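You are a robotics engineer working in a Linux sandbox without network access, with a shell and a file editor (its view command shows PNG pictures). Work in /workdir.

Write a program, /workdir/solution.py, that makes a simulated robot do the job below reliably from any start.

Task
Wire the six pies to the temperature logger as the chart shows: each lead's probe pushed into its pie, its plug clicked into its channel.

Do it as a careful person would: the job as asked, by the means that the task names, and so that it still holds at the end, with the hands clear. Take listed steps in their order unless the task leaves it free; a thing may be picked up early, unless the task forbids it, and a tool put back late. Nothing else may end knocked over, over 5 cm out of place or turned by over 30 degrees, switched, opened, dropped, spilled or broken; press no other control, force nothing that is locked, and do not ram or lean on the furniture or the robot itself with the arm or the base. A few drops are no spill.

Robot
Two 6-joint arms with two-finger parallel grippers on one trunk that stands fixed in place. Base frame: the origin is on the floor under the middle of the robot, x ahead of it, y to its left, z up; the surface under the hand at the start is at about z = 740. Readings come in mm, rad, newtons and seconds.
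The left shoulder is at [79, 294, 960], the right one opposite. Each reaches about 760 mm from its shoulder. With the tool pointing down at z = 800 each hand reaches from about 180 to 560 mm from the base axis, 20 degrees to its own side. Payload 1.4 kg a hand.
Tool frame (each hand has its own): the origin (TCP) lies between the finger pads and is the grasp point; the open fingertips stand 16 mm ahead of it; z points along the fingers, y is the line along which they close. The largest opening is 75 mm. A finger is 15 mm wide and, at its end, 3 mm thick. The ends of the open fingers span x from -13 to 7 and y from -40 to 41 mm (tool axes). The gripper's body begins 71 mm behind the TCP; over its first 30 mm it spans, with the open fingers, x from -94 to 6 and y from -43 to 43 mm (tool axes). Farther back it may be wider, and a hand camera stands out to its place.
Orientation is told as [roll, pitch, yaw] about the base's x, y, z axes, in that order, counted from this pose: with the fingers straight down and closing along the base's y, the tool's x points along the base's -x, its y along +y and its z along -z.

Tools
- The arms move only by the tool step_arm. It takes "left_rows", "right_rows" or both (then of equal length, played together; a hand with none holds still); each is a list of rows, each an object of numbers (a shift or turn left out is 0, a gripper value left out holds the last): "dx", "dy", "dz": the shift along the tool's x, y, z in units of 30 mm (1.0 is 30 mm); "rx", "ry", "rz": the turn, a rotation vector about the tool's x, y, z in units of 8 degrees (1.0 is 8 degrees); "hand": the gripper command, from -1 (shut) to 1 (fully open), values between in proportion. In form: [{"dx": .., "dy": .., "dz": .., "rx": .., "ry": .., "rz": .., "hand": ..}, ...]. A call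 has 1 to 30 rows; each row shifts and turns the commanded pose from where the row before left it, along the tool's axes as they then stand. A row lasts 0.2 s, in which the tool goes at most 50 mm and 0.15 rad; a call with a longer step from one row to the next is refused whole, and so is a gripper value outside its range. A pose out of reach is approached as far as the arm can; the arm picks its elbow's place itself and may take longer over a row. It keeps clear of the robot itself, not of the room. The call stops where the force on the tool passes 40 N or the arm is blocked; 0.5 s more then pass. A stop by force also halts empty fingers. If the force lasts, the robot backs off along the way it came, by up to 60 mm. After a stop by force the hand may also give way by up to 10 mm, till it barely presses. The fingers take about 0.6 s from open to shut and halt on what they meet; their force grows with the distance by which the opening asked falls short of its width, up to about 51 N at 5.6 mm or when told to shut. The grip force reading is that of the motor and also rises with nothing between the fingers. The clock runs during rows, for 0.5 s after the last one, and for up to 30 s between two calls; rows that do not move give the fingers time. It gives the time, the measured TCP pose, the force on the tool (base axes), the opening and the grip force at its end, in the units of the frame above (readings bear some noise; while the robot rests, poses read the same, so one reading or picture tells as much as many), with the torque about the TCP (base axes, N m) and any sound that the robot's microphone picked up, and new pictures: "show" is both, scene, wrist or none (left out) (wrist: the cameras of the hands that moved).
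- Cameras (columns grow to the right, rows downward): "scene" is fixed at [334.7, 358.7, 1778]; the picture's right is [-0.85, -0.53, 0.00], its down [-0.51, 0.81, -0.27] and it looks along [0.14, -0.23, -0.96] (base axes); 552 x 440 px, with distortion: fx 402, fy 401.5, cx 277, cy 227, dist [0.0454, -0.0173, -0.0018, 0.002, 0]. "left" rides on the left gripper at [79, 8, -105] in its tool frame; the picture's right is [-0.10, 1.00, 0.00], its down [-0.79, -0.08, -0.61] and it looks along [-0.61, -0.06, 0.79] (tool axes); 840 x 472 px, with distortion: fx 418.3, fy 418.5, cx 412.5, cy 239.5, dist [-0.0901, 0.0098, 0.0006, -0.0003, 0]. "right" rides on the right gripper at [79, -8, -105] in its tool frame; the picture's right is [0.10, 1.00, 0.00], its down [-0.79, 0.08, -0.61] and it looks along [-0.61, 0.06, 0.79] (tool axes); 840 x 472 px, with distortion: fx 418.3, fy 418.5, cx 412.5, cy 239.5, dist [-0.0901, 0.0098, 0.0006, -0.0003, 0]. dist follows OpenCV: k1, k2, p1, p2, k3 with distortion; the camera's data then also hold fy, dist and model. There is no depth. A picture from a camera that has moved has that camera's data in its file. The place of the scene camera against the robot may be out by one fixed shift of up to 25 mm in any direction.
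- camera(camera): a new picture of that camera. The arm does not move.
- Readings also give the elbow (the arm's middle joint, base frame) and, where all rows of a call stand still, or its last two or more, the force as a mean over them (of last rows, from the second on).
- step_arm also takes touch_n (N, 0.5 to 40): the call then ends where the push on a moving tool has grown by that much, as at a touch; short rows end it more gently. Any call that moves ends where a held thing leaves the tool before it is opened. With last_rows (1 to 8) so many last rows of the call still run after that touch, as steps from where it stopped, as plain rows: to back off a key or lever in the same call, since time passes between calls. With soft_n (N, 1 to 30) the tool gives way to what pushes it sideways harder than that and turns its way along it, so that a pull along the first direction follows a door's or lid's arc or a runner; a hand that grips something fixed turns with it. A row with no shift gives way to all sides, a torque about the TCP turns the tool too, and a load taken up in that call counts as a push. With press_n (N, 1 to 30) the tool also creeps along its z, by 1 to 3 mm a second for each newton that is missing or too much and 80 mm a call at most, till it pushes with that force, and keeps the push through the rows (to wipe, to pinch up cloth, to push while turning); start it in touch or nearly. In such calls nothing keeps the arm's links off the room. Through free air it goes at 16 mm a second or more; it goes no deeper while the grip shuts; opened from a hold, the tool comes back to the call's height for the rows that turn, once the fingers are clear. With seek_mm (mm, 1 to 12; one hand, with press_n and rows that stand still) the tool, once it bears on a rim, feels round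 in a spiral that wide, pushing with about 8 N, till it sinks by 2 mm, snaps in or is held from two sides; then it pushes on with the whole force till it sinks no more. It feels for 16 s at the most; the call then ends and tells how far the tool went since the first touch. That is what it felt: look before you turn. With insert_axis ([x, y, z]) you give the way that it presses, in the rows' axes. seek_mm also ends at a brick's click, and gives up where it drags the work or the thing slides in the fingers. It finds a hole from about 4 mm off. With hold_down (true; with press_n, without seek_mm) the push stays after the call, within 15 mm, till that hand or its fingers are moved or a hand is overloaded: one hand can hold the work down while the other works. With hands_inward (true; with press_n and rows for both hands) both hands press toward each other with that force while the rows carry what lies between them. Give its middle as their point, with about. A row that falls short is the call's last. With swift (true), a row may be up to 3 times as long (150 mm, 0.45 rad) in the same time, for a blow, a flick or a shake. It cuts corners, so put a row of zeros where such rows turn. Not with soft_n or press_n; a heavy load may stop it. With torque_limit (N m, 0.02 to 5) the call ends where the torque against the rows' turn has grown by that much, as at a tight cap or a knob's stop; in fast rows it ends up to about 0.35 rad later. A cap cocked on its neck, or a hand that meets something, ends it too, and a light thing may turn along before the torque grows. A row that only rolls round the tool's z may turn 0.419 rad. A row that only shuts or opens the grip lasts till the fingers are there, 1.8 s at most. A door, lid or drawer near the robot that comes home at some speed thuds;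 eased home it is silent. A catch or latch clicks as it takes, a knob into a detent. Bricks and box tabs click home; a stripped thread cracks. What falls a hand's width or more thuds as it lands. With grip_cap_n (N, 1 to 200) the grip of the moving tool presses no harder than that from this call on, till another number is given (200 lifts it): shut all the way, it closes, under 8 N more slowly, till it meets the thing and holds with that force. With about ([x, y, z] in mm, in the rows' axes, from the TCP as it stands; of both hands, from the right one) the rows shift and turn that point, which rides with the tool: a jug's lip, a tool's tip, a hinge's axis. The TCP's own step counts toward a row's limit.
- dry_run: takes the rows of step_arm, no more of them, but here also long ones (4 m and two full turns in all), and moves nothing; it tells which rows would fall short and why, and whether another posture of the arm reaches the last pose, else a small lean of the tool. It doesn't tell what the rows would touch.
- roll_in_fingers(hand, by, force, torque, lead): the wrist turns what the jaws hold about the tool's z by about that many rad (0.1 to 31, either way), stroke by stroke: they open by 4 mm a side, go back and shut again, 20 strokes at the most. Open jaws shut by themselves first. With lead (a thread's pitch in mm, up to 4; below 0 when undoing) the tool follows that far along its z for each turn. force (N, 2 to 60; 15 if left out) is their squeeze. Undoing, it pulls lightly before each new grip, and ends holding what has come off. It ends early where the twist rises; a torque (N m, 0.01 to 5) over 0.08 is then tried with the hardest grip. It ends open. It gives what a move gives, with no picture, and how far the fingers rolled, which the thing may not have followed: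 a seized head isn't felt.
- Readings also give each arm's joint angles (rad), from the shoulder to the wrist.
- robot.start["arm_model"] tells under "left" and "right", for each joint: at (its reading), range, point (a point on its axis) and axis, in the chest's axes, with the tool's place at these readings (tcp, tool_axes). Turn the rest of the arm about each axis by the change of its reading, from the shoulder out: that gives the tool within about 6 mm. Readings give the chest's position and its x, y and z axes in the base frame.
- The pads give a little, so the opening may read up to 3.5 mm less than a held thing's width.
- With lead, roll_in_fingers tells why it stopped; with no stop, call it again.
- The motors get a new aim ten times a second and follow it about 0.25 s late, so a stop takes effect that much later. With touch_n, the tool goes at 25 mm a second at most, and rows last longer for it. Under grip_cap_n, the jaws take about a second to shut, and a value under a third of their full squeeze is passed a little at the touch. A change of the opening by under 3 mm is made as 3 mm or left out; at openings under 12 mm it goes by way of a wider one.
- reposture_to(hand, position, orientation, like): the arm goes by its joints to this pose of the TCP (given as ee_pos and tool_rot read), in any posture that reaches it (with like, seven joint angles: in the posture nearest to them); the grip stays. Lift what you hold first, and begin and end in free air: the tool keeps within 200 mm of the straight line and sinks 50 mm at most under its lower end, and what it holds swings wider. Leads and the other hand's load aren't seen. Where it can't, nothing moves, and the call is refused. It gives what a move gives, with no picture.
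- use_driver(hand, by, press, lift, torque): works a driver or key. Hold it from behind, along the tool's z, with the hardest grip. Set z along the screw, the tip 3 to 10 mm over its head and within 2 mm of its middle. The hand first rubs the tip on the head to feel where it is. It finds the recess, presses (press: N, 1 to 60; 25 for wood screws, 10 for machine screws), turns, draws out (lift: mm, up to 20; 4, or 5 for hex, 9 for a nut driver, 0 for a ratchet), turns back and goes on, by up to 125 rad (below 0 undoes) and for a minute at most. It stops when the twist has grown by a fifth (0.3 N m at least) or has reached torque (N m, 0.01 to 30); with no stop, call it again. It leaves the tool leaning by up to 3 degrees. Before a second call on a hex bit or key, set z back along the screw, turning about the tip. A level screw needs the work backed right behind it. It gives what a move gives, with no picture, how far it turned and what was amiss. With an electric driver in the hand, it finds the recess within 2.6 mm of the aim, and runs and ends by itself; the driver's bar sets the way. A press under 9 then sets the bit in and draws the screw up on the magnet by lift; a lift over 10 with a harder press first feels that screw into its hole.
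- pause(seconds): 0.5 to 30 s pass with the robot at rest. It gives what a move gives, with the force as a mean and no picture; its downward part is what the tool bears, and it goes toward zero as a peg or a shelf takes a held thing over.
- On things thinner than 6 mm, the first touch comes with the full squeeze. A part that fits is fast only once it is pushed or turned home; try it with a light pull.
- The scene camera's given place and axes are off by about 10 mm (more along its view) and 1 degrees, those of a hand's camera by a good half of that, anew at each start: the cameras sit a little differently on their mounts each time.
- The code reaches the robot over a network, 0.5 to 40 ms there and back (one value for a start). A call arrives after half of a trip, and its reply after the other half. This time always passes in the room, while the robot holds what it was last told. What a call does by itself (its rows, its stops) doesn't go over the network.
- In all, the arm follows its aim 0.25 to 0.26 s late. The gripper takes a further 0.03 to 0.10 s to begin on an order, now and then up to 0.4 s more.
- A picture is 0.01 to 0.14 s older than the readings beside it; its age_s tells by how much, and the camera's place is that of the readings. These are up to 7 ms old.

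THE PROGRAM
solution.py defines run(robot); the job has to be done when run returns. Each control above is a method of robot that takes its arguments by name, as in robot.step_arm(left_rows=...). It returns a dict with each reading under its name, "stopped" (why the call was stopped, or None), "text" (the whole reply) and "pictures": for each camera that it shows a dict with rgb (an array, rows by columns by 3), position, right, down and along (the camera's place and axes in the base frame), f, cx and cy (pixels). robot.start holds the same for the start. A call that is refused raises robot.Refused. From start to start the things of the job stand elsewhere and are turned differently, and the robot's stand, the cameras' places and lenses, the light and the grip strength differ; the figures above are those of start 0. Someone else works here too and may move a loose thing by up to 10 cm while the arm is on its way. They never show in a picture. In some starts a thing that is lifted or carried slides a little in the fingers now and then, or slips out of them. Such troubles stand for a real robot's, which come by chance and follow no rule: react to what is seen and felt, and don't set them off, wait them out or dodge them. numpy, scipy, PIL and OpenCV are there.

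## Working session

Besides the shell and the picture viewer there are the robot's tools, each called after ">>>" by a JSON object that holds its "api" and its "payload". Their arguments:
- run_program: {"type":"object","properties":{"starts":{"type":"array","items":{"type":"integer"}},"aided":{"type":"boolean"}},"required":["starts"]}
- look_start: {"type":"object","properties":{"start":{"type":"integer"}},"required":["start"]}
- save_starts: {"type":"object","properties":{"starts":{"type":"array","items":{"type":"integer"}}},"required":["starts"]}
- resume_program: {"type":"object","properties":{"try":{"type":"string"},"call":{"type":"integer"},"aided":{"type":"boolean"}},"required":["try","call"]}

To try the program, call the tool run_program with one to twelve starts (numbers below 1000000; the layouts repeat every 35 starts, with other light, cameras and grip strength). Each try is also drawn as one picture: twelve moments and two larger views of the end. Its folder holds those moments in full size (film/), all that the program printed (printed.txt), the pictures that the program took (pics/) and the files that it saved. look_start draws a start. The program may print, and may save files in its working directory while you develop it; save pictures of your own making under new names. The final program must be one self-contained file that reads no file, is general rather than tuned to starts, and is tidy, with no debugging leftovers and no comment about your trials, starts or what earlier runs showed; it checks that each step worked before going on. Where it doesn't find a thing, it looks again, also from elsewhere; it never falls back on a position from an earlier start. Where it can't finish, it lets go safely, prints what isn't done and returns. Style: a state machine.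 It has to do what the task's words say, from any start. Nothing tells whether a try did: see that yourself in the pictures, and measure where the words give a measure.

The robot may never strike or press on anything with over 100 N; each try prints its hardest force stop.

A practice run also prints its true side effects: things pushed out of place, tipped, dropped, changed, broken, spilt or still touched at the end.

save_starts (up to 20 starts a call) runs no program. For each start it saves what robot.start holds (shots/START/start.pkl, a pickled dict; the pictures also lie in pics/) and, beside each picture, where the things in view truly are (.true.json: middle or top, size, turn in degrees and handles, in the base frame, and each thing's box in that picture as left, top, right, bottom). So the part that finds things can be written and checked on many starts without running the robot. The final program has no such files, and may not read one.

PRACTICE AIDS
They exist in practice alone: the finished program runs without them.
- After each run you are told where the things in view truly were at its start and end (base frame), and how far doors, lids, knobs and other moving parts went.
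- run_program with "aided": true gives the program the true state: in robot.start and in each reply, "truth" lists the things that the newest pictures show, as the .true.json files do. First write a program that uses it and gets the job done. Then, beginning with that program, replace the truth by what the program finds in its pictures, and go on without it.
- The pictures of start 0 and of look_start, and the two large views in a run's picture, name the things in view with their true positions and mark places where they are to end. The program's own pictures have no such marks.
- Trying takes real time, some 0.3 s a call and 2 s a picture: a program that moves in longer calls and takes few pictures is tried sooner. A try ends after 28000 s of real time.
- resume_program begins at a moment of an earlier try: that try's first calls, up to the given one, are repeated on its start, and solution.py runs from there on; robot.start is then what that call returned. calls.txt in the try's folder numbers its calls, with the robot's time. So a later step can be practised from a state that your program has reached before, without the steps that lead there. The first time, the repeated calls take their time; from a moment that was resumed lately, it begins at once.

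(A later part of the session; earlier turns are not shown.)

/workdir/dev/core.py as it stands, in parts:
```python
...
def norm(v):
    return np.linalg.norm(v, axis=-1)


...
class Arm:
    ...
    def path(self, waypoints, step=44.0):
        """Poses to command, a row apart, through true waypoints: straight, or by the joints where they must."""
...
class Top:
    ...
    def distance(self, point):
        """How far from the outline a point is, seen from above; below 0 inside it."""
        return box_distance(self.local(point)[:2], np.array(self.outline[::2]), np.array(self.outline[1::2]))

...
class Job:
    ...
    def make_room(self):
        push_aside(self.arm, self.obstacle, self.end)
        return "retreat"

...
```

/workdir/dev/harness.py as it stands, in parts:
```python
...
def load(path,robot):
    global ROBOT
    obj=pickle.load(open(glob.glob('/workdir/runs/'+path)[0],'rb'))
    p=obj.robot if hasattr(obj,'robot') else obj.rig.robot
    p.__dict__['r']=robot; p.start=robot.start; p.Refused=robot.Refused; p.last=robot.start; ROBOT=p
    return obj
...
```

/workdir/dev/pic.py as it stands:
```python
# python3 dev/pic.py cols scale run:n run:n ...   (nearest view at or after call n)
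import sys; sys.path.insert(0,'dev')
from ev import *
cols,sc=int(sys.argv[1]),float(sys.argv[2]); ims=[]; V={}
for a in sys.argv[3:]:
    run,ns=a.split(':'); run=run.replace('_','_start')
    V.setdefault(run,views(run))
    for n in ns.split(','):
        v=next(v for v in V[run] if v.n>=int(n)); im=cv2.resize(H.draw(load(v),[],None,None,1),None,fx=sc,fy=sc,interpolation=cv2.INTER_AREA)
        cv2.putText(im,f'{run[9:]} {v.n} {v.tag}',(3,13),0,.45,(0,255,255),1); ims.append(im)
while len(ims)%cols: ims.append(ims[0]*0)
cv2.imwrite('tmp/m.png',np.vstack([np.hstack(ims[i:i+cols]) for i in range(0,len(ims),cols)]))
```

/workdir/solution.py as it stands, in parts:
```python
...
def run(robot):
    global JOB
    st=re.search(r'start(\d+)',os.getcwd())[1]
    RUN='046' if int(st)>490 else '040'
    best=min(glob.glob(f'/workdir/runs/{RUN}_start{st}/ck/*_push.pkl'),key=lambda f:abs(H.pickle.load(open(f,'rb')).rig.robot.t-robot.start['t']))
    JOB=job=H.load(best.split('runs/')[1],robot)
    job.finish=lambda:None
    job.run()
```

>>> {"api": "resume_program", "payload": {"try": "046_start497", "call": 317, "aided": true}}

```text
start 497: the program crashed; ended at 289 s after 0 calls; force stops 0; side effects: lg white lead probe is still touched; lg white lead is still touched; picture: runs/050_start497/film.png
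truly, at the start (base frame, mm): red lead middle [412.0, 420.0, 743.0]; red probe middle [288.0, 470.0, 746.0], turned -104.0 degrees; red plug middle [285.0, 432.0, 746.0], turned -104.0 degrees; blue lead middle [559.0, 332.0, 743.0]; blue probe middle [440.0, 394.0, 746.0], turned -112.0 degrees; blue plug middle [433.0, 354.0, 746.0], turned -108.0 degrees; green lead middle [419.0, 258.0, 743.0]; green probe middle [293.0, 305.0, 746.0], turned -102.0 degrees; green plug middle [291.0, 266.0, 746.0], turned -102.0 degrees; black lead middle [432.0, -165.0, 743.0]; black probe middle [311.0, -138.0, 746.0], turned -112.0 degrees; black plug middle [303.0, -175.0, 746.0], turned -112.0 degrees; white lead middle [541.0, -215.0, 743.0]; white probe middle [410.0, -187.0, 746.0], turned -94.0 degrees; white plug middle [414.0, -225.0, 746.0], turned -94.0 degrees; purple lead middle [436.0, -277.0, 743.0]
truly, at the end (base frame, mm): red lead middle [412.0, 420.0, 743.0]; red probe middle [288.0, 470.0, 746.0], turned -104.0 degrees; red plug middle [285.0, 432.0, 746.0], turned -104.0 degrees; blue lead middle [559.0, 332.0, 743.0]; blue probe middle [440.0, 394.0, 746.0], turned -112.0 degrees; blue plug middle [433.0, 354.0, 746.0], turned -108.0 degrees; green lead middle [419.0, 258.0, 743.0]; green probe middle [293.0, 305.0, 746.0], turned -102.0 degrees; green plug middle [291.0, 266.0, 746.0], turned -102.0 degrees; black lead middle [505.0, 48.0, 808.0]; black probe middle [443.0, 85.0, 798.0], turned -59.0 degrees; black plug middle [531.0, 138.0, 807.0], turned 14.0 degrees; white lead middle [428.0, -29.0, 804.0]; white probe middle [378.0, -7.0, 823.0], turned -62.0 degrees; white plug middle [418.0, -202.0, 746.0], turned 170.0 degrees; purple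 lead middle [436.0, -277.0, 743.0]
Traceback (most recent call last):
  File "solution.py", line 35, in run
    job.run()
    ~~~~~~~^^
  File "/workdir/dev/core.py", line 2068, in run
    H.state(self)  # dev
    ~~~~~~~^^^^^^
  File "/workdir/dev/harness.py", line 81, in state
    os.makedirs('ck',exist_ok=True); pickle.dump(job,open(f'ck/{ROBOT.n}_{TAG}.pkl','wb'))
                                     ~~~~~~~~~~~^^^^^^^^^^^^^^^^^^^^^^^^^^^^^^^^^^^^^^^^^^
AttributeError: Can't get local object 'run.<locals>.<lambda>'
```

```bash
cd /workdir; for d in runs/049* runs/050*; do echo $d; cut -c1-220 $d/log.txt; done
```

```text
runs/049_start493
[355 335] STATE white_probe_push cpu1
runs/050_start497
[317 289] STATE white_probe_push cpu1
```

```bash
cd /workdir && sed -i 's/    job.finish=lambda:None/    Job.finish=lambda s:None/' solution.py && cp solution.py tmp/stub_push.py
```

```text
(no output)
```

>>> {"api": "resume_program", "payload": {"try": "046_start493", "call": 355, "aided": true}}

```text
start 493: the program ran to its end; ended at 353 s after 32 calls; force stops 0; side effects: none; picture: runs/051_start493/film.png
truly, at the start (base frame, mm): red lead middle [463.0, 359.0, 743.0]; red probe middle [332.0, 412.0, 746.0], turned -104.0 degrees; red plug middle [342.0, 370.0, 746.0], turned -108.0 degrees; blue lead middle [519.0, 331.0, 744.0]; blue probe middle [382.0, 302.0, 746.0], turned -75.0 degrees; blue plug middle [423.0, 250.0, 746.0], turned -63.0 degrees; green lead middle [434.0, 129.0, 743.0]; green probe middle [308.0, 166.0, 746.0], turned -104.0 degrees; green plug middle [305.0, 128.0, 746.0], turned -104.0 degrees; black lead middle [551.0, -160.0, 743.0]; black probe middle [426.0, -209.0, 746.0], turned -60.0 degrees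; black plug middle [451.0, -239.0, 746.0], turned -60.0 degrees; white lead middle [404.0, -294.0, 743.0]; white probe middle [270.0, -289.0, 746.0], turned -84.0 degrees; white plug middle [280.0, -326.0, 746.0], turned -84.0 degrees; purple lead middle [438.0, -464.0, 743.0]
truly, at the end (base frame, mm): red lead middle [463.0, 359.0, 743.0]; red probe middle [332.0, 412.0, 746.0], turned -104.0 degrees; red plug middle [342.0, 370.0, 746.0], turned -108.0 degrees; blue lead middle [519.0, 331.0, 744.0]; blue probe middle [382.0, 302.0, 746.0], turned -75.0 degrees; blue plug middle [423.0, 250.0, 746.0], turned -63.0 degrees; green lead middle [434.0, 129.0, 743.0]; green probe middle [308.0, 166.0, 746.0], turned -104.0 degrees; green plug middle [305.0, 128.0, 746.0], turned -104.0 degrees; black lead middle [424.0, 60.0, 824.0]; black probe middle [359.0, -34.0, 798.0], turned -62.0 degrees; black plug middle [461.0, 19.0, 807.0], turned -54.0 degrees; white lead middle [334.0, -160.0, 810.0]; white probe middle [275.0, -114.0, 798.0], turned -62.0 degrees; white plug middle [288.0, -316.0, 747.0], turned 155.0 degrees; purple lead middle [438.0, -464.0, 743.0]
```

>>> {"api": "resume_program", "payload": {"try": "046_start497", "call": 317, "aided": true}}

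```text
start 497: the program ran to its end; ended at 305 s after 30 calls; force stops 0; side effects: none; picture: runs/052_start497/film.png
truly, at the start (base frame, mm): red lead middle [412.0, 420.0, 743.0]; red probe middle [288.0, 470.0, 746.0], turned -104.0 degrees; red plug middle [285.0, 432.0, 746.0], turned -104.0 degrees; blue lead middle [559.0, 332.0, 743.0]; blue probe middle [440.0, 394.0, 746.0], turned -112.0 degrees; blue plug middle [433.0, 354.0, 746.0], turned -108.0 degrees; green lead middle [419.0, 258.0, 743.0]; green probe middle [293.0, 305.0, 746.0], turned -102.0 degrees; green plug middle [291.0, 266.0, 746.0], turned -102.0 degrees; black lead middle [432.0, -165.0, 743.0]; black probe middle [311.0, -138.0, 746.0], turned -112.0 degrees; black plug middle [303.0, -175.0, 746.0], turned -112.0 degrees; white lead middle [541.0, -215.0, 743.0]; white probe middle [410.0, -187.0, 746.0], turned -94.0 degrees; white plug middle [414.0, -225.0, 746.0], turned -94.0 degrees; purple lead middle [436.0, -277.0, 743.0]
truly, at the end (base frame, mm): red lead middle [412.0, 420.0, 743.0]; red probe middle [288.0, 470.0, 746.0], turned -104.0 degrees; red plug middle [285.0, 432.0, 746.0], turned -104.0 degrees; blue lead middle [559.0, 332.0, 743.0]; blue probe middle [440.0, 394.0, 746.0], turned -112.0 degrees; blue plug middle [433.0, 354.0, 746.0], turned -108.0 degrees; green lead middle [419.0, 258.0, 743.0]; green probe middle [293.0, 305.0, 746.0], turned -102.0 degrees; green plug middle [291.0, 266.0, 746.0], turned -102.0 degrees; black lead middle [505.0, 48.0, 808.0]; black probe middle [443.0, 85.0, 798.0], turned -59.0 degrees; black plug middle [531.0, 138.0, 807.0], turned 13.0 degrees; white lead middle [427.0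, -32.0, 800.0]; white probe middle [375.0, -9.0, 798.0], turned -61.0 degrees; white plug middle [419.0, -201.0, 746.0], turned 170.0 degrees; purple lead middle [436.0, -277.0, 743.0]
```

```bash
cd /workdir; for d in runs/051* runs/052*; do echo $d; cut -c1-260 $d/log.txt; done
```

```text
runs/051_start493
[355 335] STATE white_probe_push cpu0
[355 335] forward 41.424848587958515
[356 335] truth {'name': 'white probe', 'centre': [277.0, -112.0, 823.0], 'size': [12.0, 12.0, 76.0], 'yaw': -59.0, 'tilt': 5, 'foot_top_z': [784.0, 862.0]}
[358 337] press 8 0 0 depth 7.1 [ 0.  -0.4 -0.8] [-4.1 -3.4 15.7] [-0.1  0.2 -0. ] None False
[360 338] press 12 0 0 depth 7.5 [-0.4 -0.6 -1.2] [-3.3 -3.  18.8] [-0.3  0.5 -0. ] None False
[361 338] truth {'name': 'white probe', 'centre': [277.0, -112.0, 823.0], 'size': [12.0, 12.0, 76.0], 'yaw': -60.0, 'tilt': 5, 'foot_top_z': [784.0, 861.0]}
[363 339] press 11 3 0 depth 7.1 [ 1.5 -3.4 -1. ] [-3.7 -0.8 18.7] [1.7 1.9 0.6] None False
[365 340] press 11 3 60 depth 7.2 [ 0.8 -0.7 -1.5] [-4.  -3.9 16.5] [-0.8  3.6  0.5] None False
[367 341] press 11 3 120 depth 7.1 [-1.5  1.7 -1.3] [-2.7 -4.3 19.3] [-2.5  2.  -0.6] None False
[369 342] press 11 3 180 depth 8.3 [-4.9  1.9 -1.8] [-1.  -2.4 17.5] [-2.6 -0.6 -0. ] None False
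[371 343] press 11 3 240 depth 13.9 [-6.1 -1.8 -7. ] [-0.6 -0.9  9.8] [-0.5 -1.9  0. ] None False
[373 344] press 11 3 300 depth 22.2 [ -4.   -4.5 -15.6] [-0.6  0.9  7.6] [ 1.7 -0.3  0.2] None False
[374 344] truth {'name': 'white probe', 'centre': [275.0, -114.0, 808.0], 'size': [12.0, 12.0, 76.0], 'yaw': -61.0, 'tilt': 1, 'foot_top_z': [770.0, 846.0]}
[376 345] press 12 0 0 depth 30.7 [ -4.8  -3.  -24.7] [-0.3 -0.6  9.7] [-0.5  1.2  0.3] None True
[378 346] press 8 0 0 depth 31.2 [ -3.9  -3.3 -25.3] [-3.6 -3.1 11.1] [-0.6  1.2  0.2] None True
[380 347] press 4 0 0 depth 31.5 [ -3.7  -2.8 -25.4] [-2.9 -1.5 12.4] [-0.6  1.   0.2] None True
[382 348] truth {'name': 'white probe', 'centre': [275.0, -114.0, 798.0], 'size': [12.0, 12.0, 76.0], 'yaw': -62.0, 'tilt': 1, 'foot_top_z': [760.0, 836.0]}
[382 348] STATE white_probe_release cpu0
[387 353] STATE choose cpu1 [275.0, -114.0, 798.0] 0
runs/052_start497
[317 289] STATE white_probe_push cpu0
[317 289] forward 45.429831279474335
[318 289] truth {'name': 'white probe', 'centre': [378.0, -7.0, 823.0], 'size': [12.0, 12.0, 76.0], 'yaw': -62.0, 'tilt': 5, 'foot_top_z': [784.0, 861.0]}
[320 290] press 8 0 0 depth 7.8 [ 0.1 -1.  -0.7] [-0.7  0.5 10.1] [-0.   0.1  0. ] None False
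[322 291] press 12 0 0 depth 8.5 [-0.2 -1.3 -1.4] [-0.5 -0.1 14.4] [-0.1  0.2  0. ] None False
[323 291] truth {'name': 'white probe', 'centre': [378.0, -8.0, 823.0], 'size': [12.0, 12.0, 76.0], 'yaw': -62.0, 'tilt': 5, 'foot_top_z': [784.0, 861.0]}
[325 292] press 11 3 0 depth 8.3 [ 0.8 -2.9 -1.5] [-3.2 -0.8 10.6] [1.4 1.7 1. ] None False
[327 293] press 11 3 60 depth 8.3 [ 0.9 -1.7 -1.7] [-3.2 -2.9 13.5] [-0.9  3.5  0.8] None False
[329 294] press 11 3 120 depth 8.2 [-1.3  1.  -1.3] [-2.1 -2.1 14.4] [-2.6  2.   0.2] None False
[331 295] press 11 3 180 depth 19.5 [ -5.9  -0.7 -11.1] [0.8 1.6 5.2] [-2.6 -0.4  0. ] None False
[332 295] truth {'name': 'white probe', 'centre': [375.0, -9.0, 812.0], 'size': [12.0, 12.0, 76.0], 'yaw': -61.0, 'tilt': 1, 'foot_top_z': [774.0, 850.0]}
[334 296] press 12 0 0 depth 27.3 [ -3.6  -3.8 -20.2] [-1.4  0.   8.4] [-1.3  1.1  0.1] None False
[336 298] press 16 0 0 depth 34.0 [ -4.3  -3.6 -27. ] [-1.2  0.5 16.9] [-1.3  1.4 -0.1] None True
[338 299] press 8 0 0 depth 33.5 [ -3.5  -3.2 -26.1] [-1.1 -0.7 14.2] [-1.   1.1 -0.2] None True
[340 300] press 4 0 0 depth 33.0 [ -3.5  -2.7 -25.6] [-0.3 -1.2  8.7] [-0.9  0.9 -0.1] None True
[342 300] truth {'name': 'white probe', 'centre': [375.0, -9.0, 798.0], 'size': [12.0, 12.0, 76.0], 'yaw': -61.0, 'tilt': 1, 'foot_top_z': [760.0, 836.0]}
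[342 300] STATE white_probe_release cpu0
[347 305] STATE choose cpu1 [375.0, -9.0, 798.0] 0
```

```bash
cd /workdir && grep -h -B2 -A2 "in step" runs/04[06]_*/log.txt | cut -c1-170 | head -70; grep -h reposture runs/04[06]_*/trace.txt | cut -c1-60,250-400 | head; sed -n 618,626p runs/046_start493/trace.txt | cut -c1-200
```

```text
[575 520] STATE purple_probe_release cpu24
[580 525] STATE choose cpu24 [458.0, -171.0, 846.0] 89
[582 528] in step right [ 1.8  1.8 -0.6]
[582 528] STATE green_plug_seek cpu24
[584 529] underneath -3 0.586482
--
[1166 1027] STATE choose cpu59 [452.0, 48.0, 807.0] 1
[1166 1027] STATE red_plug_inspect cpu59
[1168 1030] in step left [0.1 0.1 0.5]
[1170 1032] match tin [-3.2  4.4  0. ] 0.71 here 0.67
[1172 1034] match logger [2.9 0.7 0. ] 0.46 here 0.44
--
[225 199] press 24 depth 21.6 [-3.  -0.5 -9.1] [-13.1 -11.8   8.4] stopped in row 4 (right hand): the arm was blocked; the commanded pose is now the measured one True
[227 200] press 4 depth 16.2 [-1.1 -0.8 -4.2] [-2.  -2.1  6.6] None True
[229 202] in step right [1.  1.2 4. ]
[229 202] STATE black_plug_release cpu12
[234 209] STATE choose cpu12 [580.0, 182.0, 807.0] 1
--
[1081 988] STATE choose cpu56 [581.0, 145.0, 807.0] 0
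[1081 988] STATE red_plug_inspect cpu56
[1083 990] in step left [ 0.4 -0.2  0.8]
[1085 992] match tin [-0.1  1.5  0. ] 0.68 here 0.68
[1087 994] match logger [0. 0. 0.] 0.41 here 0.41
--
[211 183] press 8.0 depth 20.8 [-1.   0.  -8.5] [-1.6 -1.9 12. ] None True
[213 184] press 4 depth 18.2 [ 0.   0.1 -5.9] [-2.1 -2.   4.8] None True
[215 186] in step right [-0.2 -1.7 -0.6]
[215 186] STATE black_plug_release cpu11
[220 192] STATE choose cpu11 [532.0, 183.0, 807.0] 2
--
[522 475] STATE purple_probe_release cpu27
[527 480] STATE choose cpu27 [478.0, -45.0, 825.0] 2
[529 483] in step right [ 0.3 -0.5  0.8]
[529 483] STATE green_plug_seek cpu27
[531 484] underneath -31 0.9411819
--
[609 534] STATE purple_probe_release cpu24
[614 539] STATE choose cpu24 [371.0, -85.0, 798.0] 0
[616 542] in step right [ 0.4  1.3 -0.6]
[616 542] STATE green_plug_seek cpu24
[618 543] underneath -84 1.0
--
[587 507] STATE purple_probe_release cpu33
[592 513] STATE choose cpu33 [319.0, -162.0, 798.0] 0
[594 516] in step right [-0.5  0.2 -0.3]
[594 516] STATE green_plug_seek cpu33
[596 518] underneath -81 0.9401554
--
[586 522] STATE purple_probe_release cpu22
[591 527] STATE choose cpu22 [429.0, -104.0, 798.0] 0
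[593 529] in step right [ 1.3  1.3 -0.4]
[593 529] STATE green_plug_seek cpu22
[595 531] underneath -103 1.0
--
[1115 996] nudge left asked 12.0 left [4.9 0.6 9.4] F [ 1.3 -1.2 -7.5]
[1116 997] nudge left asked 22.9 left [ 4.5 -0.7 20.9] F [-2.4  3.3 -8.4]
[1118 999] in step left [-0.8 -0.5 -2.5]
[1118 999] STATE red_plug_release cpu39
[1123 1004] STATE choose cpu39 [520.0, -11.0, 809.0] 1
--
[454 413] nudge right asked 3.0 left [-0.7  0.8 -2.6] F [-6.7 -1.   5.4]
[457 417] STATE white_probe_retreat cpu18
[462 422] in step right [-0.   1.2  0.1]
[467 428] empty set()
[467 428] STATE choose cpu18 [390.0, -267.0, 746.0] 82
--
[1212 1092] TROUBLE something is in the left hand's way
[1212 1092] STATE red_plug_recover cpu48 [385.0, 178.0, 757.0] 50
[1215 1094] in step left [ 0.8 17.3 22.4]
[1215 1094] STATE red_plug_retreat cpu48
582 528.2 reposture_to {'hand': 'right', 'position': [253.680.113]} stops so far: 3
1168 1030.3 reposture_to {'hand': 'left', 'position': [282.3.127]}
229 202.4 reposture_to {'hand': 'right', 'position': [579.00ops so far: 2
1083 990.5 reposture_to {'hand': 'left', 'position': [256.30]} stops so far: 3, the hardest at 40 N
215 185.9 reposture_to {'hand': 'right', 'position': [527.55
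529 482.7 reposture_to {'hand': 'right', 'position': [285.57-0.161]} stops so far: 1
616 542.1 reposture_to {'hand': 'right', 'position': [263.4018]}
594 516.2 reposture_to {'hand': 'right', 'position': [272.25218]} stops so far: 1, the hardest at 54 N
593 529.4 reposture_to {'hand': 'right', 'position': [261.50218]} stops so far: 1, the hardest at 40 N
1118 998.9 reposture_to {'hand': 'left', 'position': [515.42]} stops so far: 1, the hardest at 40 N
618 585.0 step_arm {'right_rows': 3} [317.9, -144.5, 844.2] F[-1.0, 0.4, 18.6] w10.6 g58.8 stops so far: 1, the hardest at 40 N
619 585.0 dry_run {'right_rows': 17}
620 585.0 dry_run {'right_rows': 17}
621 585.0 dry_run {'right_rows': 17} every row is in reach
622 588.5 step_arm {'right_rows': 17} [307.0, -146.8, 827.2] F[3.5, 1.3, 14.2] w10.8 g59.5 heard: snap stops so far: 1, the hardest at 40 N
623 588.5 dry_run {'right_rows': 3} every row is in reach
624 589.7 step_arm {'right_rows': 3} [310.0, -145.4, 826.3] F[-2.9, -4.3, 24.3] w10.7 g59.6 stops so far: 1, the hardest at 40 N
625 589.7 dry_run {'right_rows': 3} every row is in reach
626 590.9 step_arm {'right_rows': 3} [311.9, -144.2, 827.9] F[-5.1, -9.2, 21.0] w10.7 g58.4 stops so far: 1, the hardest at 40 N
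```

```bash
cd /workdir && grep -h "RESYNC" runs/04[0-6]_*/log.txt | grep "out of reach" | cut -c1-600 | head -5; cat dev/ev.py; grep -n "make_room" -B14 runs/046_start497/log.txt | cut -c1-250 | head -40;  grep -n "make_room" -B8 runs/046_start512/log.txt | cut -c1-250 | head -24
```

```text
[370 346] RESYNC right None [-13.1 -10.5 -17.4] ['t: 346.0', "right hand out of reach, approached as far as the arm can: row 2 (row 2: the arm would meet the robot's body; short by 8.0 mm and 0.017 rad)"]
import sys,time,pickle,glob,json; sys.path.insert(0,'dev')
from core import *
import harness as H
np.set_printoptions(precision=1,suppress=True,linewidth=200)
def views(run):
    out=[]; fh=open(f'runs/{run}/views.pkl','rb')
    files={f:np.array(json.load(open(f))['position']) for f in glob.glob(f'runs/{run}/pics/*t.json')}
    used=set()
    while 1:
        try: v=pickle.load(fh)
        except EOFError: break
        c=[f for f in sorted(files) if f.endswith(v.arm+'.json') and f not in used and norm(files[f]-v.read_pose[0])<.2]
        if not c: continue
        used.add(c[0]); v.file=c[0][:-4]+'png'; out.append(v)
    return out
def load(v): v.rgb=cv2.imread(v.file)[...,::-1].copy(); return v
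def truths(vs):
    T={}
    for v in vs:
        for t in v.truth or []:
            if t['name'].endswith(('plug','probe')):
                c,k=t['name'].split(); ax=-about_z(t['yaw']+90)[:,0]
                if ax[0]>0: ax=-ax
                T.setdefault((c,k),End(k,np.array(t['centre'])+ax*(11 if k=='plug' else 6),ax))
    return T
class FakeRig(Rig):
    def __init__(s,v): s.tin,s.logger=v.tin,v.logger
def one(run):
    vs=views(run); T=truths(vs); rows=[]
    for v in vs:
        if v.tag not in('over','close','hover') and not(run.startswith('012') and v.n in(65,67,69,71)and v.tin is not None and v.width>20): continue
        load(v); furn=[placed(box_corners(lo,hi),pose,0) for pose,lo,hi in FakeRig(v).boxes()[:3]]
        for c in COL[v.arm]:
            if (c,'plug') not in T or (c,'probe') not in T: continue
            s=Sight(v,c,furn+own_hand(v)); mid=(T[c,'plug'].middle+T[c,'probe'].middle)/2
            es=lying_ends(s,('plug','probe'),(380,mid[1]),(210,220))
            for k in('plug','probe'):
                t=T[c,k]; pts=t.along(np.linspace(-45,PIN_LENGTH[k]+8,9))[None]+np.array([[[0,14,0]],[[0,-14,0]]])
                sh,se=v.sample(pts,s.shown); vis=(sh*se).mean()
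                near=[e for e in es if norm(e.middle-t.middle)<27 and all(norm(e.middle-t.middle)<=norm(e.middle-T[c,j].middle)+14 for j in('plug','probe'))]
                e=min(near,key=lambda e:(e.kind!=k,-e.score)) if near else None
                if e is not None: e.used=True
                st='miss' if e is None else 'ok' if e.kind==k and e.axis@t.axis>.9 else 'flip' if e.kind==k else 'kind'
                rows.append((run,v.n,v.tag,c,k,st,vis,e,v))
            for e in es:
                if not hasattr(e,'used'): rows.append((run,v.n,v.tag,c,e.kind,'false',1,e,v))
    return rows
COL={'left':('green','blue','red'),'right':('black','white')}
if __name__=='__main__':
    from multiprocessing import Pool
    if len(sys.argv)>1: COL={'left':(),'right':('black','white')}
    rows=sum(Pool(2).map(one,[r.split('/')[-1] for r in sorted(glob.glob('runs/013*'))+['runs/012_start0']]),[])
    from collections import Counter
    for c in('green','blue','red','black','white'):
        r=[x for x in rows if x[3]==c and x[6]>.95]
        if r: print(c,dict(Counter((x[5],bool(x[7] and x[7].sure)) for x in r)),'ok score pct',np.percentile([x[7].score for x in r if x[5]=='ok'],[0,5,50]).round(2).tolist(),'q',np.percentile([x[7].quality for x in r if x[5]=='ok'],[0,5,50]).round(2).tolist())
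    bad=[x for x in rows if x[5]!='ok' and (x[6]>.95 and x[5]=='miss' or x[7] and x[7].sure)]
    ims=[]
    for x in bad[:36]:
        e=x[7] or truths(views(x[0]))[x[3],x[4]]
        im=H.draw(x[8],[e],None,55,2); cv2.putText(im,f'{x[0][-1]}.{x[1]} {x[3]} {x[4]} {x[5]}',(2,14),0,.5,(255,255,255),1)
        if x[7]: cv2.putText(im,f's{e.score:.2f} q{e.quality:.2f} f{e.filled:.2f} l{e.lead:.2f}',(2,212),0,.42,(255,255,255),1)
        ims.append(im)
    print(len(bad))
    while len(ims)%6: ims.append(ims[0]*0)
    if ims: cv2.imwrite('tmp/m.png',np.vstack([np.hstack(ims[i:i+6]) for i in range(0,len(ims),6)]))
270-[368 345] ends white | plug [ 425.8 -161.3  746.8] 90 q0.66 s1.10 l0.54 f1.00 True
271-[370 352] ends white | plug [ 421.6 -160.8  746.1] 88 q0.74 s1.21 l0.70 f1.00 True
272-[372 361] ends white
273-[374 364] ends white | plug [ 422.3 -162.4  745.9] 85 q0.60 s1.00 l0.41 f1.00 True
274-[376 370] ends white | plug [ 425.8 -158.8  746.3] 89 q0.65 s0.94 l0.33 f1.00 True
275-[378 379] ends white
276-[380 388] underneath -76 1.0
277-[380 388] underneath -93 1.0
278-[380 388] ends white | probe [437.2 -27.1 769.4] 174 q0.39 s0.88 l0.28 f0.59 False | probe [420.1 -54.1 770. ] -110 q0.35 s0.60 l0.17 f0.53 False
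279-[382 397] underneath 40 0.98266405
280-[382 397] underneath -144 1.0
281-[382 397] ends white | probe [449.8 -11.  750.1] 15 q0.37 s0.54 l0.15 f0.88 False | probe [371.2 -31.4 758.7] -167 q0.33 s0.51 l0.15 f0.99 False
282-[384 405] ends white
283-[384 405] grasp plan [-10.  28.] gap -18 room 0.06 cost 156
284:[384 405] STATE white_probe_make_room cpu82
--
589-[731 803] STATE green_plug_push cpu165
590-[733 804] press 12 depth 12.0 [-0.9  0.2 -2.4] [-1.9  0.1 11.3] 3 None False
591-[735 806] press 16 depth 14.7 [-1.6 -0.2 -5.2] [ 1.  -1.  15.5] 3 None False
592-[737 807] press 20 depth 18.3 [-4.8 -0.4 -8.9] [ 1.1 -0.5 19.8] 3 None False
593-[739 811] press 20 depth 23.0 [ -4.   -1.7 -13.8] [ 3.1 -0.4 19.1] 17 None True
594-[741 812] press 24 depth 25.9 [ -4.6  -0.8 -16.7] [-0.1 -0.7 24.2] 3 None True
595-[743 813] press 10.0 depth 20.0 [  0.7  -1.1 -10.3] [-3.2 -0.3 12.1] 3 None True
596-[745 815] press 4 depth 18.0 [ 1.4 -0.5 -7.9] [-1.   0.5  7.3] 3 None True
597-[746 816] STATE green_plug_release cpu165
598-[751 821] STATE choose cpu165 [531.0, 174.0, 807.0] 1
599-[751 821] STATE green_probe_seek cpu165
600-[753 823] ends green | probe [401.8 277.7 745.9] -11 q0.62 s1.04 l0.66 f1.00 True
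601-[755 824] ends green | probe [402.8 277.7 745.9] -12 q0.79 s1.08 l0.50 f1.00 True
602-[755 824] grasp plan [24. 28.] gap -3 room 0.53 cost 77
603:[755 824] STATE green_probe_make_room cpu166
998-[1207 1102] underneath -66 1.0
999-[1207 1102] underneath -13 0.9999589
1000-[1207 1102] ends black | plug [ 336.1 -200.8  752. ] -176 q0.40 s0.83 l0.50 f0.64 False | plug [ 272.2 -202.4  754. ] -5 q0.54 s0.72 l0.25 f0.82 True
1001-[1209 1107] ends black | plug [ 307.7 -205.5  761.2] -164 q0.46 s0.57 l0.08 f0.55 False
1002-[1211 1112] underneath -67 0.9998668
1003-[1211 1112] underneath -178 1.0
1004-[1211 1112] ends black | plug [ 334.6 -198.   751.5] -163 q0.58 s1.07 l0.91 f0.90 True | plug [ 224.3 -198.1  748.8] 175 q0.47 s0.64 l0.02 f0.94 False | plug [ 206.1 -203.9  760. ] -36 q0.61 s0.61 l0.21 f1.00 False
1005-[1211 1112] grasp plan [32. 28.] gap -18 room -1.56 cost 1488
1006:[1211 1112] STATE black_plug_make_room cpu85
```

```bash
cd /workdir && cat > dev/t67.py <<'E'
import sys,re,pickle,glob,numpy as np; sys.path.insert(0,'/workdir/dev')
from core import *
R=[]
for f in sorted(glob.glob('runs/04[0-6]_*/ck/*_approach.pkl')+glob.glob('runs/04[0-6]_*/ck/*make_room.pkl')):
    j=pickle.load(open(f,'rb')); e=j.end; t=j.rig.robot.truth.get(f'{j.task.colour} {j.task.kind}')
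    d=min(top.distance(e.middle) for top in j.rig.tops)
    R.append((d,e.quality,f[5:].replace('_start','.').replace('/ck/',' ')[:-4],f"q{e.quality:.2f} f{e.filled:.2f} s{e.score:.2f} {e.sure} pitch {-e.axis[2]*57:.0f}",t and (round(norm(np.array(t['centre'])-e.middle)),t['centre'][2],t.get('tilt'))))
print(len(R))
for r in sorted(R)[:26]: print(f'{r[0]:.0f}',*r[2:])
print()
for r in sorted(R,key=lambda r:r[1])[:16]: print(f'{r[0]:.0f}',*r[2:])
E
python3 dev/t67.py
```

```text
313
-13 045.483 825_blue_plug_make_room q0.81 f1.00 s1.15 True pitch 3 (18, 746.0, 90)
-8 046.512 1258_black_plug_approach q0.50 f0.76 s0.77 True pitch 7 (244, 807.0, 1)
-7 046.512 1281_black_plug_approach q0.48 f0.82 s0.87 True pitch 5 (164, 807.0, 1)
-7 046.512 1211_black_plug_make_room q0.58 f0.90 s1.07 True pitch 20 (201, 807.0, 1)
-5 046.497 384_white_probe_make_room q0.39 f0.59 s0.88 False pitch 33 (83, 820.0, 1)
11 046.522 1106_red_plug_approach q0.64 f1.00 s0.85 False pitch -0 (16, 760.0, 41)
13 046.522 1074_red_plug_approach q0.72 f1.00 s0.95 False pitch -0 (16, 760.0, 40)
14 046.522 1010_red_plug_approach q0.73 f1.00 s0.98 False pitch -0 (15, 760.0, 40)
14 046.522 975_red_plug_make_room q0.71 f1.00 s0.92 False pitch -0 (15, 760.0, 39)
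14 046.522 1042_red_plug_approach q0.73 f1.00 s0.98 False pitch -0 (16, 760.0, 41)
17 045.483 857_blue_plug_approach q0.80 f1.00 s1.04 True pitch -0 (17, 746.0, 90)
18 046.497 755_green_probe_make_room q0.79 f1.00 s1.08 True pitch -0 (6, 746.0, 90)
19 040.487 1253_red_plug_approach q0.70 f1.00 s0.93 True pitch -0 (14, 758.0, 49)
19 046.522 938_red_plug_make_room q0.80 f1.00 s1.21 True pitch 43 (14, 760.0, 40)
19 040.487 1205_red_plug_approach q0.73 f1.00 s0.92 True pitch -0 (13, 757.0, 50)
19 040.487 1229_red_plug_approach q0.68 f1.00 s0.88 True pitch -0 (14, 757.0, 50)
23 040.461 805_blue_plug_approach q0.75 f1.00 s1.22 True pitch -0 (18, 751.0, 68)
31 040.487 794_green_plug_approach q0.81 f1.00 s1.21 True pitch -0 (13, 746.0, 90)
31 046.497 670_green_plug_approach q0.80 f1.00 s1.04 True pitch -0 (8, 746.0, 90)
31 046.522 538_green_plug_approach q0.78 f1.00 s1.20 True pitch -0 (15, 746.0, 90)
32 046.519 71_black_probe_approach q0.75 f1.00 s1.17 True pitch -0 (20, 746.0, 90)
33 040.486 73_black_probe_approach q0.89 f1.00 s1.21 True pitch -0 (18, 746.0, 90)
36 040.468 75_black_probe_approach q0.80 f1.00 s1.08 True pitch -0 (10, 746.0, 90)
38 046.497 783_green_probe_approach q0.82 f1.00 s1.20 True pitch -0 (5, 746.0, 90)
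39 046.512 83_black_probe_approach q0.80 f1.00 s1.26 True pitch -0 (10, 746.0, 90)
40 040.477 73_black_probe_approach q0.80 f1.00 s1.23 True pitch -0 (10, 746.0, 90)

141 046.501 1013_white_plug_approach q0.34 f0.65 s0.74 False pitch 18 (303, 749.0, 75)
147 046.501 1036_white_plug_approach q0.38 f0.62 s0.76 False pitch -0 (331, 749.0, 75)
-5 046.497 384_white_probe_make_room q0.39 f0.59 s0.88 False pitch 33 (83, 820.0, 1)
141 046.501 314_white_plug_approach q0.43 f0.63 s0.83 False pitch -0 (317, 749.0, 75)
139 046.501 356_white_plug_approach q0.44 f0.61 s0.77 False pitch 16 (313, 749.0, 75)
161 046.511 336_white_plug_approach q0.47 f1.00 s0.81 True pitch -0 (14, 746.0, 90)
-7 046.512 1281_black_plug_approach q0.48 f0.82 s0.87 True pitch 5 (164, 807.0, 1)
134 040.489 291_white_plug_approach q0.49 f0.88 s0.88 True pitch -0 (7, 746.0, 90)
126 046.493 401_white_plug_approach q0.49 f0.91 s0.88 True pitch -0 (9, 747.0, 81)
-8 046.512 1258_black_plug_approach q0.50 f0.76 s0.77 True pitch 7 (244, 807.0, 1)
143 046.493 377_white_plug_approach q0.50 f0.97 s0.83 True pitch -0 (8, 747.0, 84)
316 046.497 526_purple_plug_approach q0.51 f0.95 s0.87 True pitch -0 None
137 046.511 252_white_probe_approach q0.52 f1.00 s0.90 True pitch 1 (25, 746.0, 90)
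189 040.477 824_blue_probe_approach q0.53 f0.86 s0.76 False pitch 10 (36, 746.0, 90)
177 046.508 316_white_plug_approach q0.53 f0.99 s0.92 True pitch -0 (16, 746.0, 90)
103 040.483 305_white_plug_approach q0.55 f1.00 s1.00 True pitch -0 (13, 748.0, 79)
```

```bash
cd /workdir && grep -n "red_plug" -A12 runs/046_start522/log.txt | sed -n 1,75p | cut -c1-200; python3 dev/pic.py 2 0.9 046_522:938,1010,1013,1015
```

```text
773:[924 860] STATE red_plug_seek cpu41
774-[926 862] ends red | plug [381.5 176.5 745.9] -58 q0.70 s0.95 l0.36 f1.00 False
775-[928 865] ends red | plug [378.1 175.4 745.9] -73 q0.72 s0.97 l0.38 f1.00 False
776-[930 867] ends red
777-[932 869] ends red | plug [382.6 179.3 745.9] -53 q0.71 s0.96 l0.38 f1.00 False
778-[934 871] ends red | plug [379.  175.9 745.9] -72 q0.72 s0.97 l0.37 f1.00 False
779-[936 874] underneath -43 0.9963514
780-[936 874] underneath -107 1.0
781-[936 874] ends red | plug [378.9 179.2 753. ] -64 q0.84 s1.30 l0.89 f1.00 True | plug [389.3 158.6 757.9] 120 q0.46 s0.64 l0.27 f0.94 True
782-[938 877] ends red | plug [375.5 183.8 762. ] -73 q0.80 s1.21 l0.80 f1.00 True
783-[938 877] grasp plan [16.  0.] gap -11 room 0.71 cost 88
784:[938 877] STATE red_plug_make_room cpu45
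785-[941 884] nudge left asked 2.0 left [-2.1 -0.2 -0.4] F [-1.5  0.7  0.8]
786-[942 885] nudge left asked 2.2 left [ 1.1 -0.1  0.7] F [0.9 0.3 0. ]
787-[943 886] push aside 0.0 -1.7 of 23 [  1.5 -12.2   2. ] [-1.   0.2 -0.2]
788-[945 887] push aside 1.5 1.5 of 23 [  2.5 -15.3   1.8] [-0.9  3.6  2.8]
789-[947 888] push aside 3.0 2.9 of 23 [  2.5 -16.7   2.3] [-0.3  7.8  4.6]
790-[949 890] push aside 4.5 9.3 of 23 [  2.3 -23.2   2.8] [-1.3  7.6  2.4]
791-[951 891] push aside 6.0 16.6 of 23 [  2.4 -30.5   3.8] [ 0.1  6.4 -0.8]
792-[953 892] push aside 7.5 22.1 of 23 [  2.3 -36.1   4.7] [-2.2  5.3 -0.1]
793:[954 893] STATE red_plug_retreat cpu45
794-[960 902] match tin [-0.5  4.5  0. ] 0.71 here 0.68
795-[962 903] match logger [126.4 -87.9   9. ] 0.42 here 0.38
796-[963 906] empty set()
797-[963 906] STATE choose cpu46 [385.0, 152.0, 760.0] 39
798:[963 906] STATE red_plug_seek cpu46
799-[965 907] ends red | plug [386.7 158.  745.9] -59 q0.73 s0.98 l0.37 f1.00 False
800-[967 909] ends red | plug [382.8 157.6 745.9] -72 q0.74 s0.99 l0.41 f1.00 False
801-[969 912] ends red | plug [386.2 154.5 745.9] -62 q0.67 s0.92 l0.36 f1.00 False
802-[971 914] ends red | plug [382.8 157.3 745.9] -73 q0.72 s0.97 l0.39 f1.00 False
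803-[973 917] ends red | plug [387.3 160.7 745.9] -53 q0.72 s0.97 l0.39 f1.00 True
804-[975 919] ends red | plug [382.3 157.7 745.9] -73 q0.71 s0.92 l0.32 f1.00 False
805-[975 919] grasp plan [24.  0.] gap -11 room 0.71 cost 91
806:[975 919] STATE red_plug_make_room cpu47
807-[978 925] nudge left asked 5.1 left [-1.   1.2 -0.4] F [-0.7  0.4  0.9]
808-[979 926] nudge left asked 1.6 left [-0.8  0.8  0.4] F [ 0.8 -0.7 -1. ]
809-[980 927] push aside 0.0 -5.0 of 14 [-0.7 -9.1  0.4] [-0.6  3.   2.6]
810-[982 928] push aside 1.5 -0.8 of 14 [ -0.6 -13.3   1.1] [1.1 5.8 1.6]
811-[984 929] push aside 3.0 0.7 of 14 [ -0.6 -14.8   1.3] [-0.6  7.4  4.8]
812-[986 930] push aside 4.5 6.8 of 14 [ -0.4 -20.9   1.4] [-1.6  7.4  1.7]
813-[988 932] push aside 6.0 11.9 of 14 [  1.1 -25.9   1.9] [-0.3  6.   1. ]
814:[989 933] STATE red_plug_retreat cpu47
815-[995 942] match tin [-0.5  4.5  0. ] 0.71 here 0.66
816-[997 943] match logger [119.3 -84.5  12. ] 0.44 here 0.41
817-[998 946] empty set()
818-[998 946] STATE choose cpu48 [386.0, 140.0, 760.0] 40
819:[998 946] STATE red_plug_seek cpu48
820-[1000 946] ends red | plug [388.  146.8 745.9] -58 q0.72 s0.97 l0.38 f1.00 False
821-[1002 949] ends red | plug [382.9 146.4 745.9] -74 q0.74 s0.99 l0.40 f1.00 False
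822-[1004 951] ends red | plug [383.9 143.2 745.9] -62 q0.69 s0.94 l0.39 f1.00 False
823-[1006 954] ends red | plug [384.6 146.  745.9] -73 q0.72 s0.97 l0.38 f1.00 False
824-[1008 957] ends red | plug [389.3 148.6 745.9] -53 q0.69 s0.94 l0.34 f1.00 True
825-[1010 959] ends red | plug [383.7 145.5 745.9] -72 q0.73 s0.98 l0.38 f1.00 False
826:[1010 959] STATE red_plug_approach cpu49 [386.0, 140.0, 760.0] 40
827-[1010 959] grasp plan [24.  0.] gap -12 room 0.71 cost 95
828-[1013 961] level q0.48 pitched 13 q0.46
829-[1013 961] refit [ 0.8 -6.1  0. ] -77.7 q0.48 seen1.00
830:[1013 961] STATE red_plug_pick cpu50
831-[1013 961] landing [7.5 7.5] [4.5 4.5]
832-[1015 963] level q0.44 pitched 17 q0.49
833-[1015 963] refit [0.3 0.2 0. ] -76.3 q0.44 seen1.00
834-[1016 964] nudge left asked 19.4 left [  1.4 -13.  -10.7] F [-5.4 12.5 22.1]
835-[1017 966] nudge left asked 22.5 left [  2.1 -14.8 -15.5] F [-7.7 15.6 29.9]
836-[1017 966] TROUBLE something is in the left hand's way
837:[1017 966] STATE red_plug_recover cpu50 [386.0, 140.0, 760.0] 41
838-[1020 967] in step left [-0.4 26.1 20.9]
839:[1020 967] STATE red_plug_retreat cpu50
840-[1022 969] in step left [-0.3 25.7 20. ]
841-[1027 978] match tin [-0.3  3.   0. ] 0.71 here 0.71
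842-[1029 980] match logger [124.9 -88.3   9. ] 0.43 here 0.41
843-[1030 982] empty {11}
844-[1030 982] STATE choose cpu51 [387.0, 140.0, 760.0] 41
845:[1030 982] STATE red_plug_seek cpu51
846-[1032 984] ends red | plug [388.5 146.6 745.9] -58 q0.73 s0.98 l0.38 f1.00 False
847-[1034 986] ends red | plug [384.6 145.1 745.9] -73 q0.74 s0.99 l0.38 f1.00 False
```

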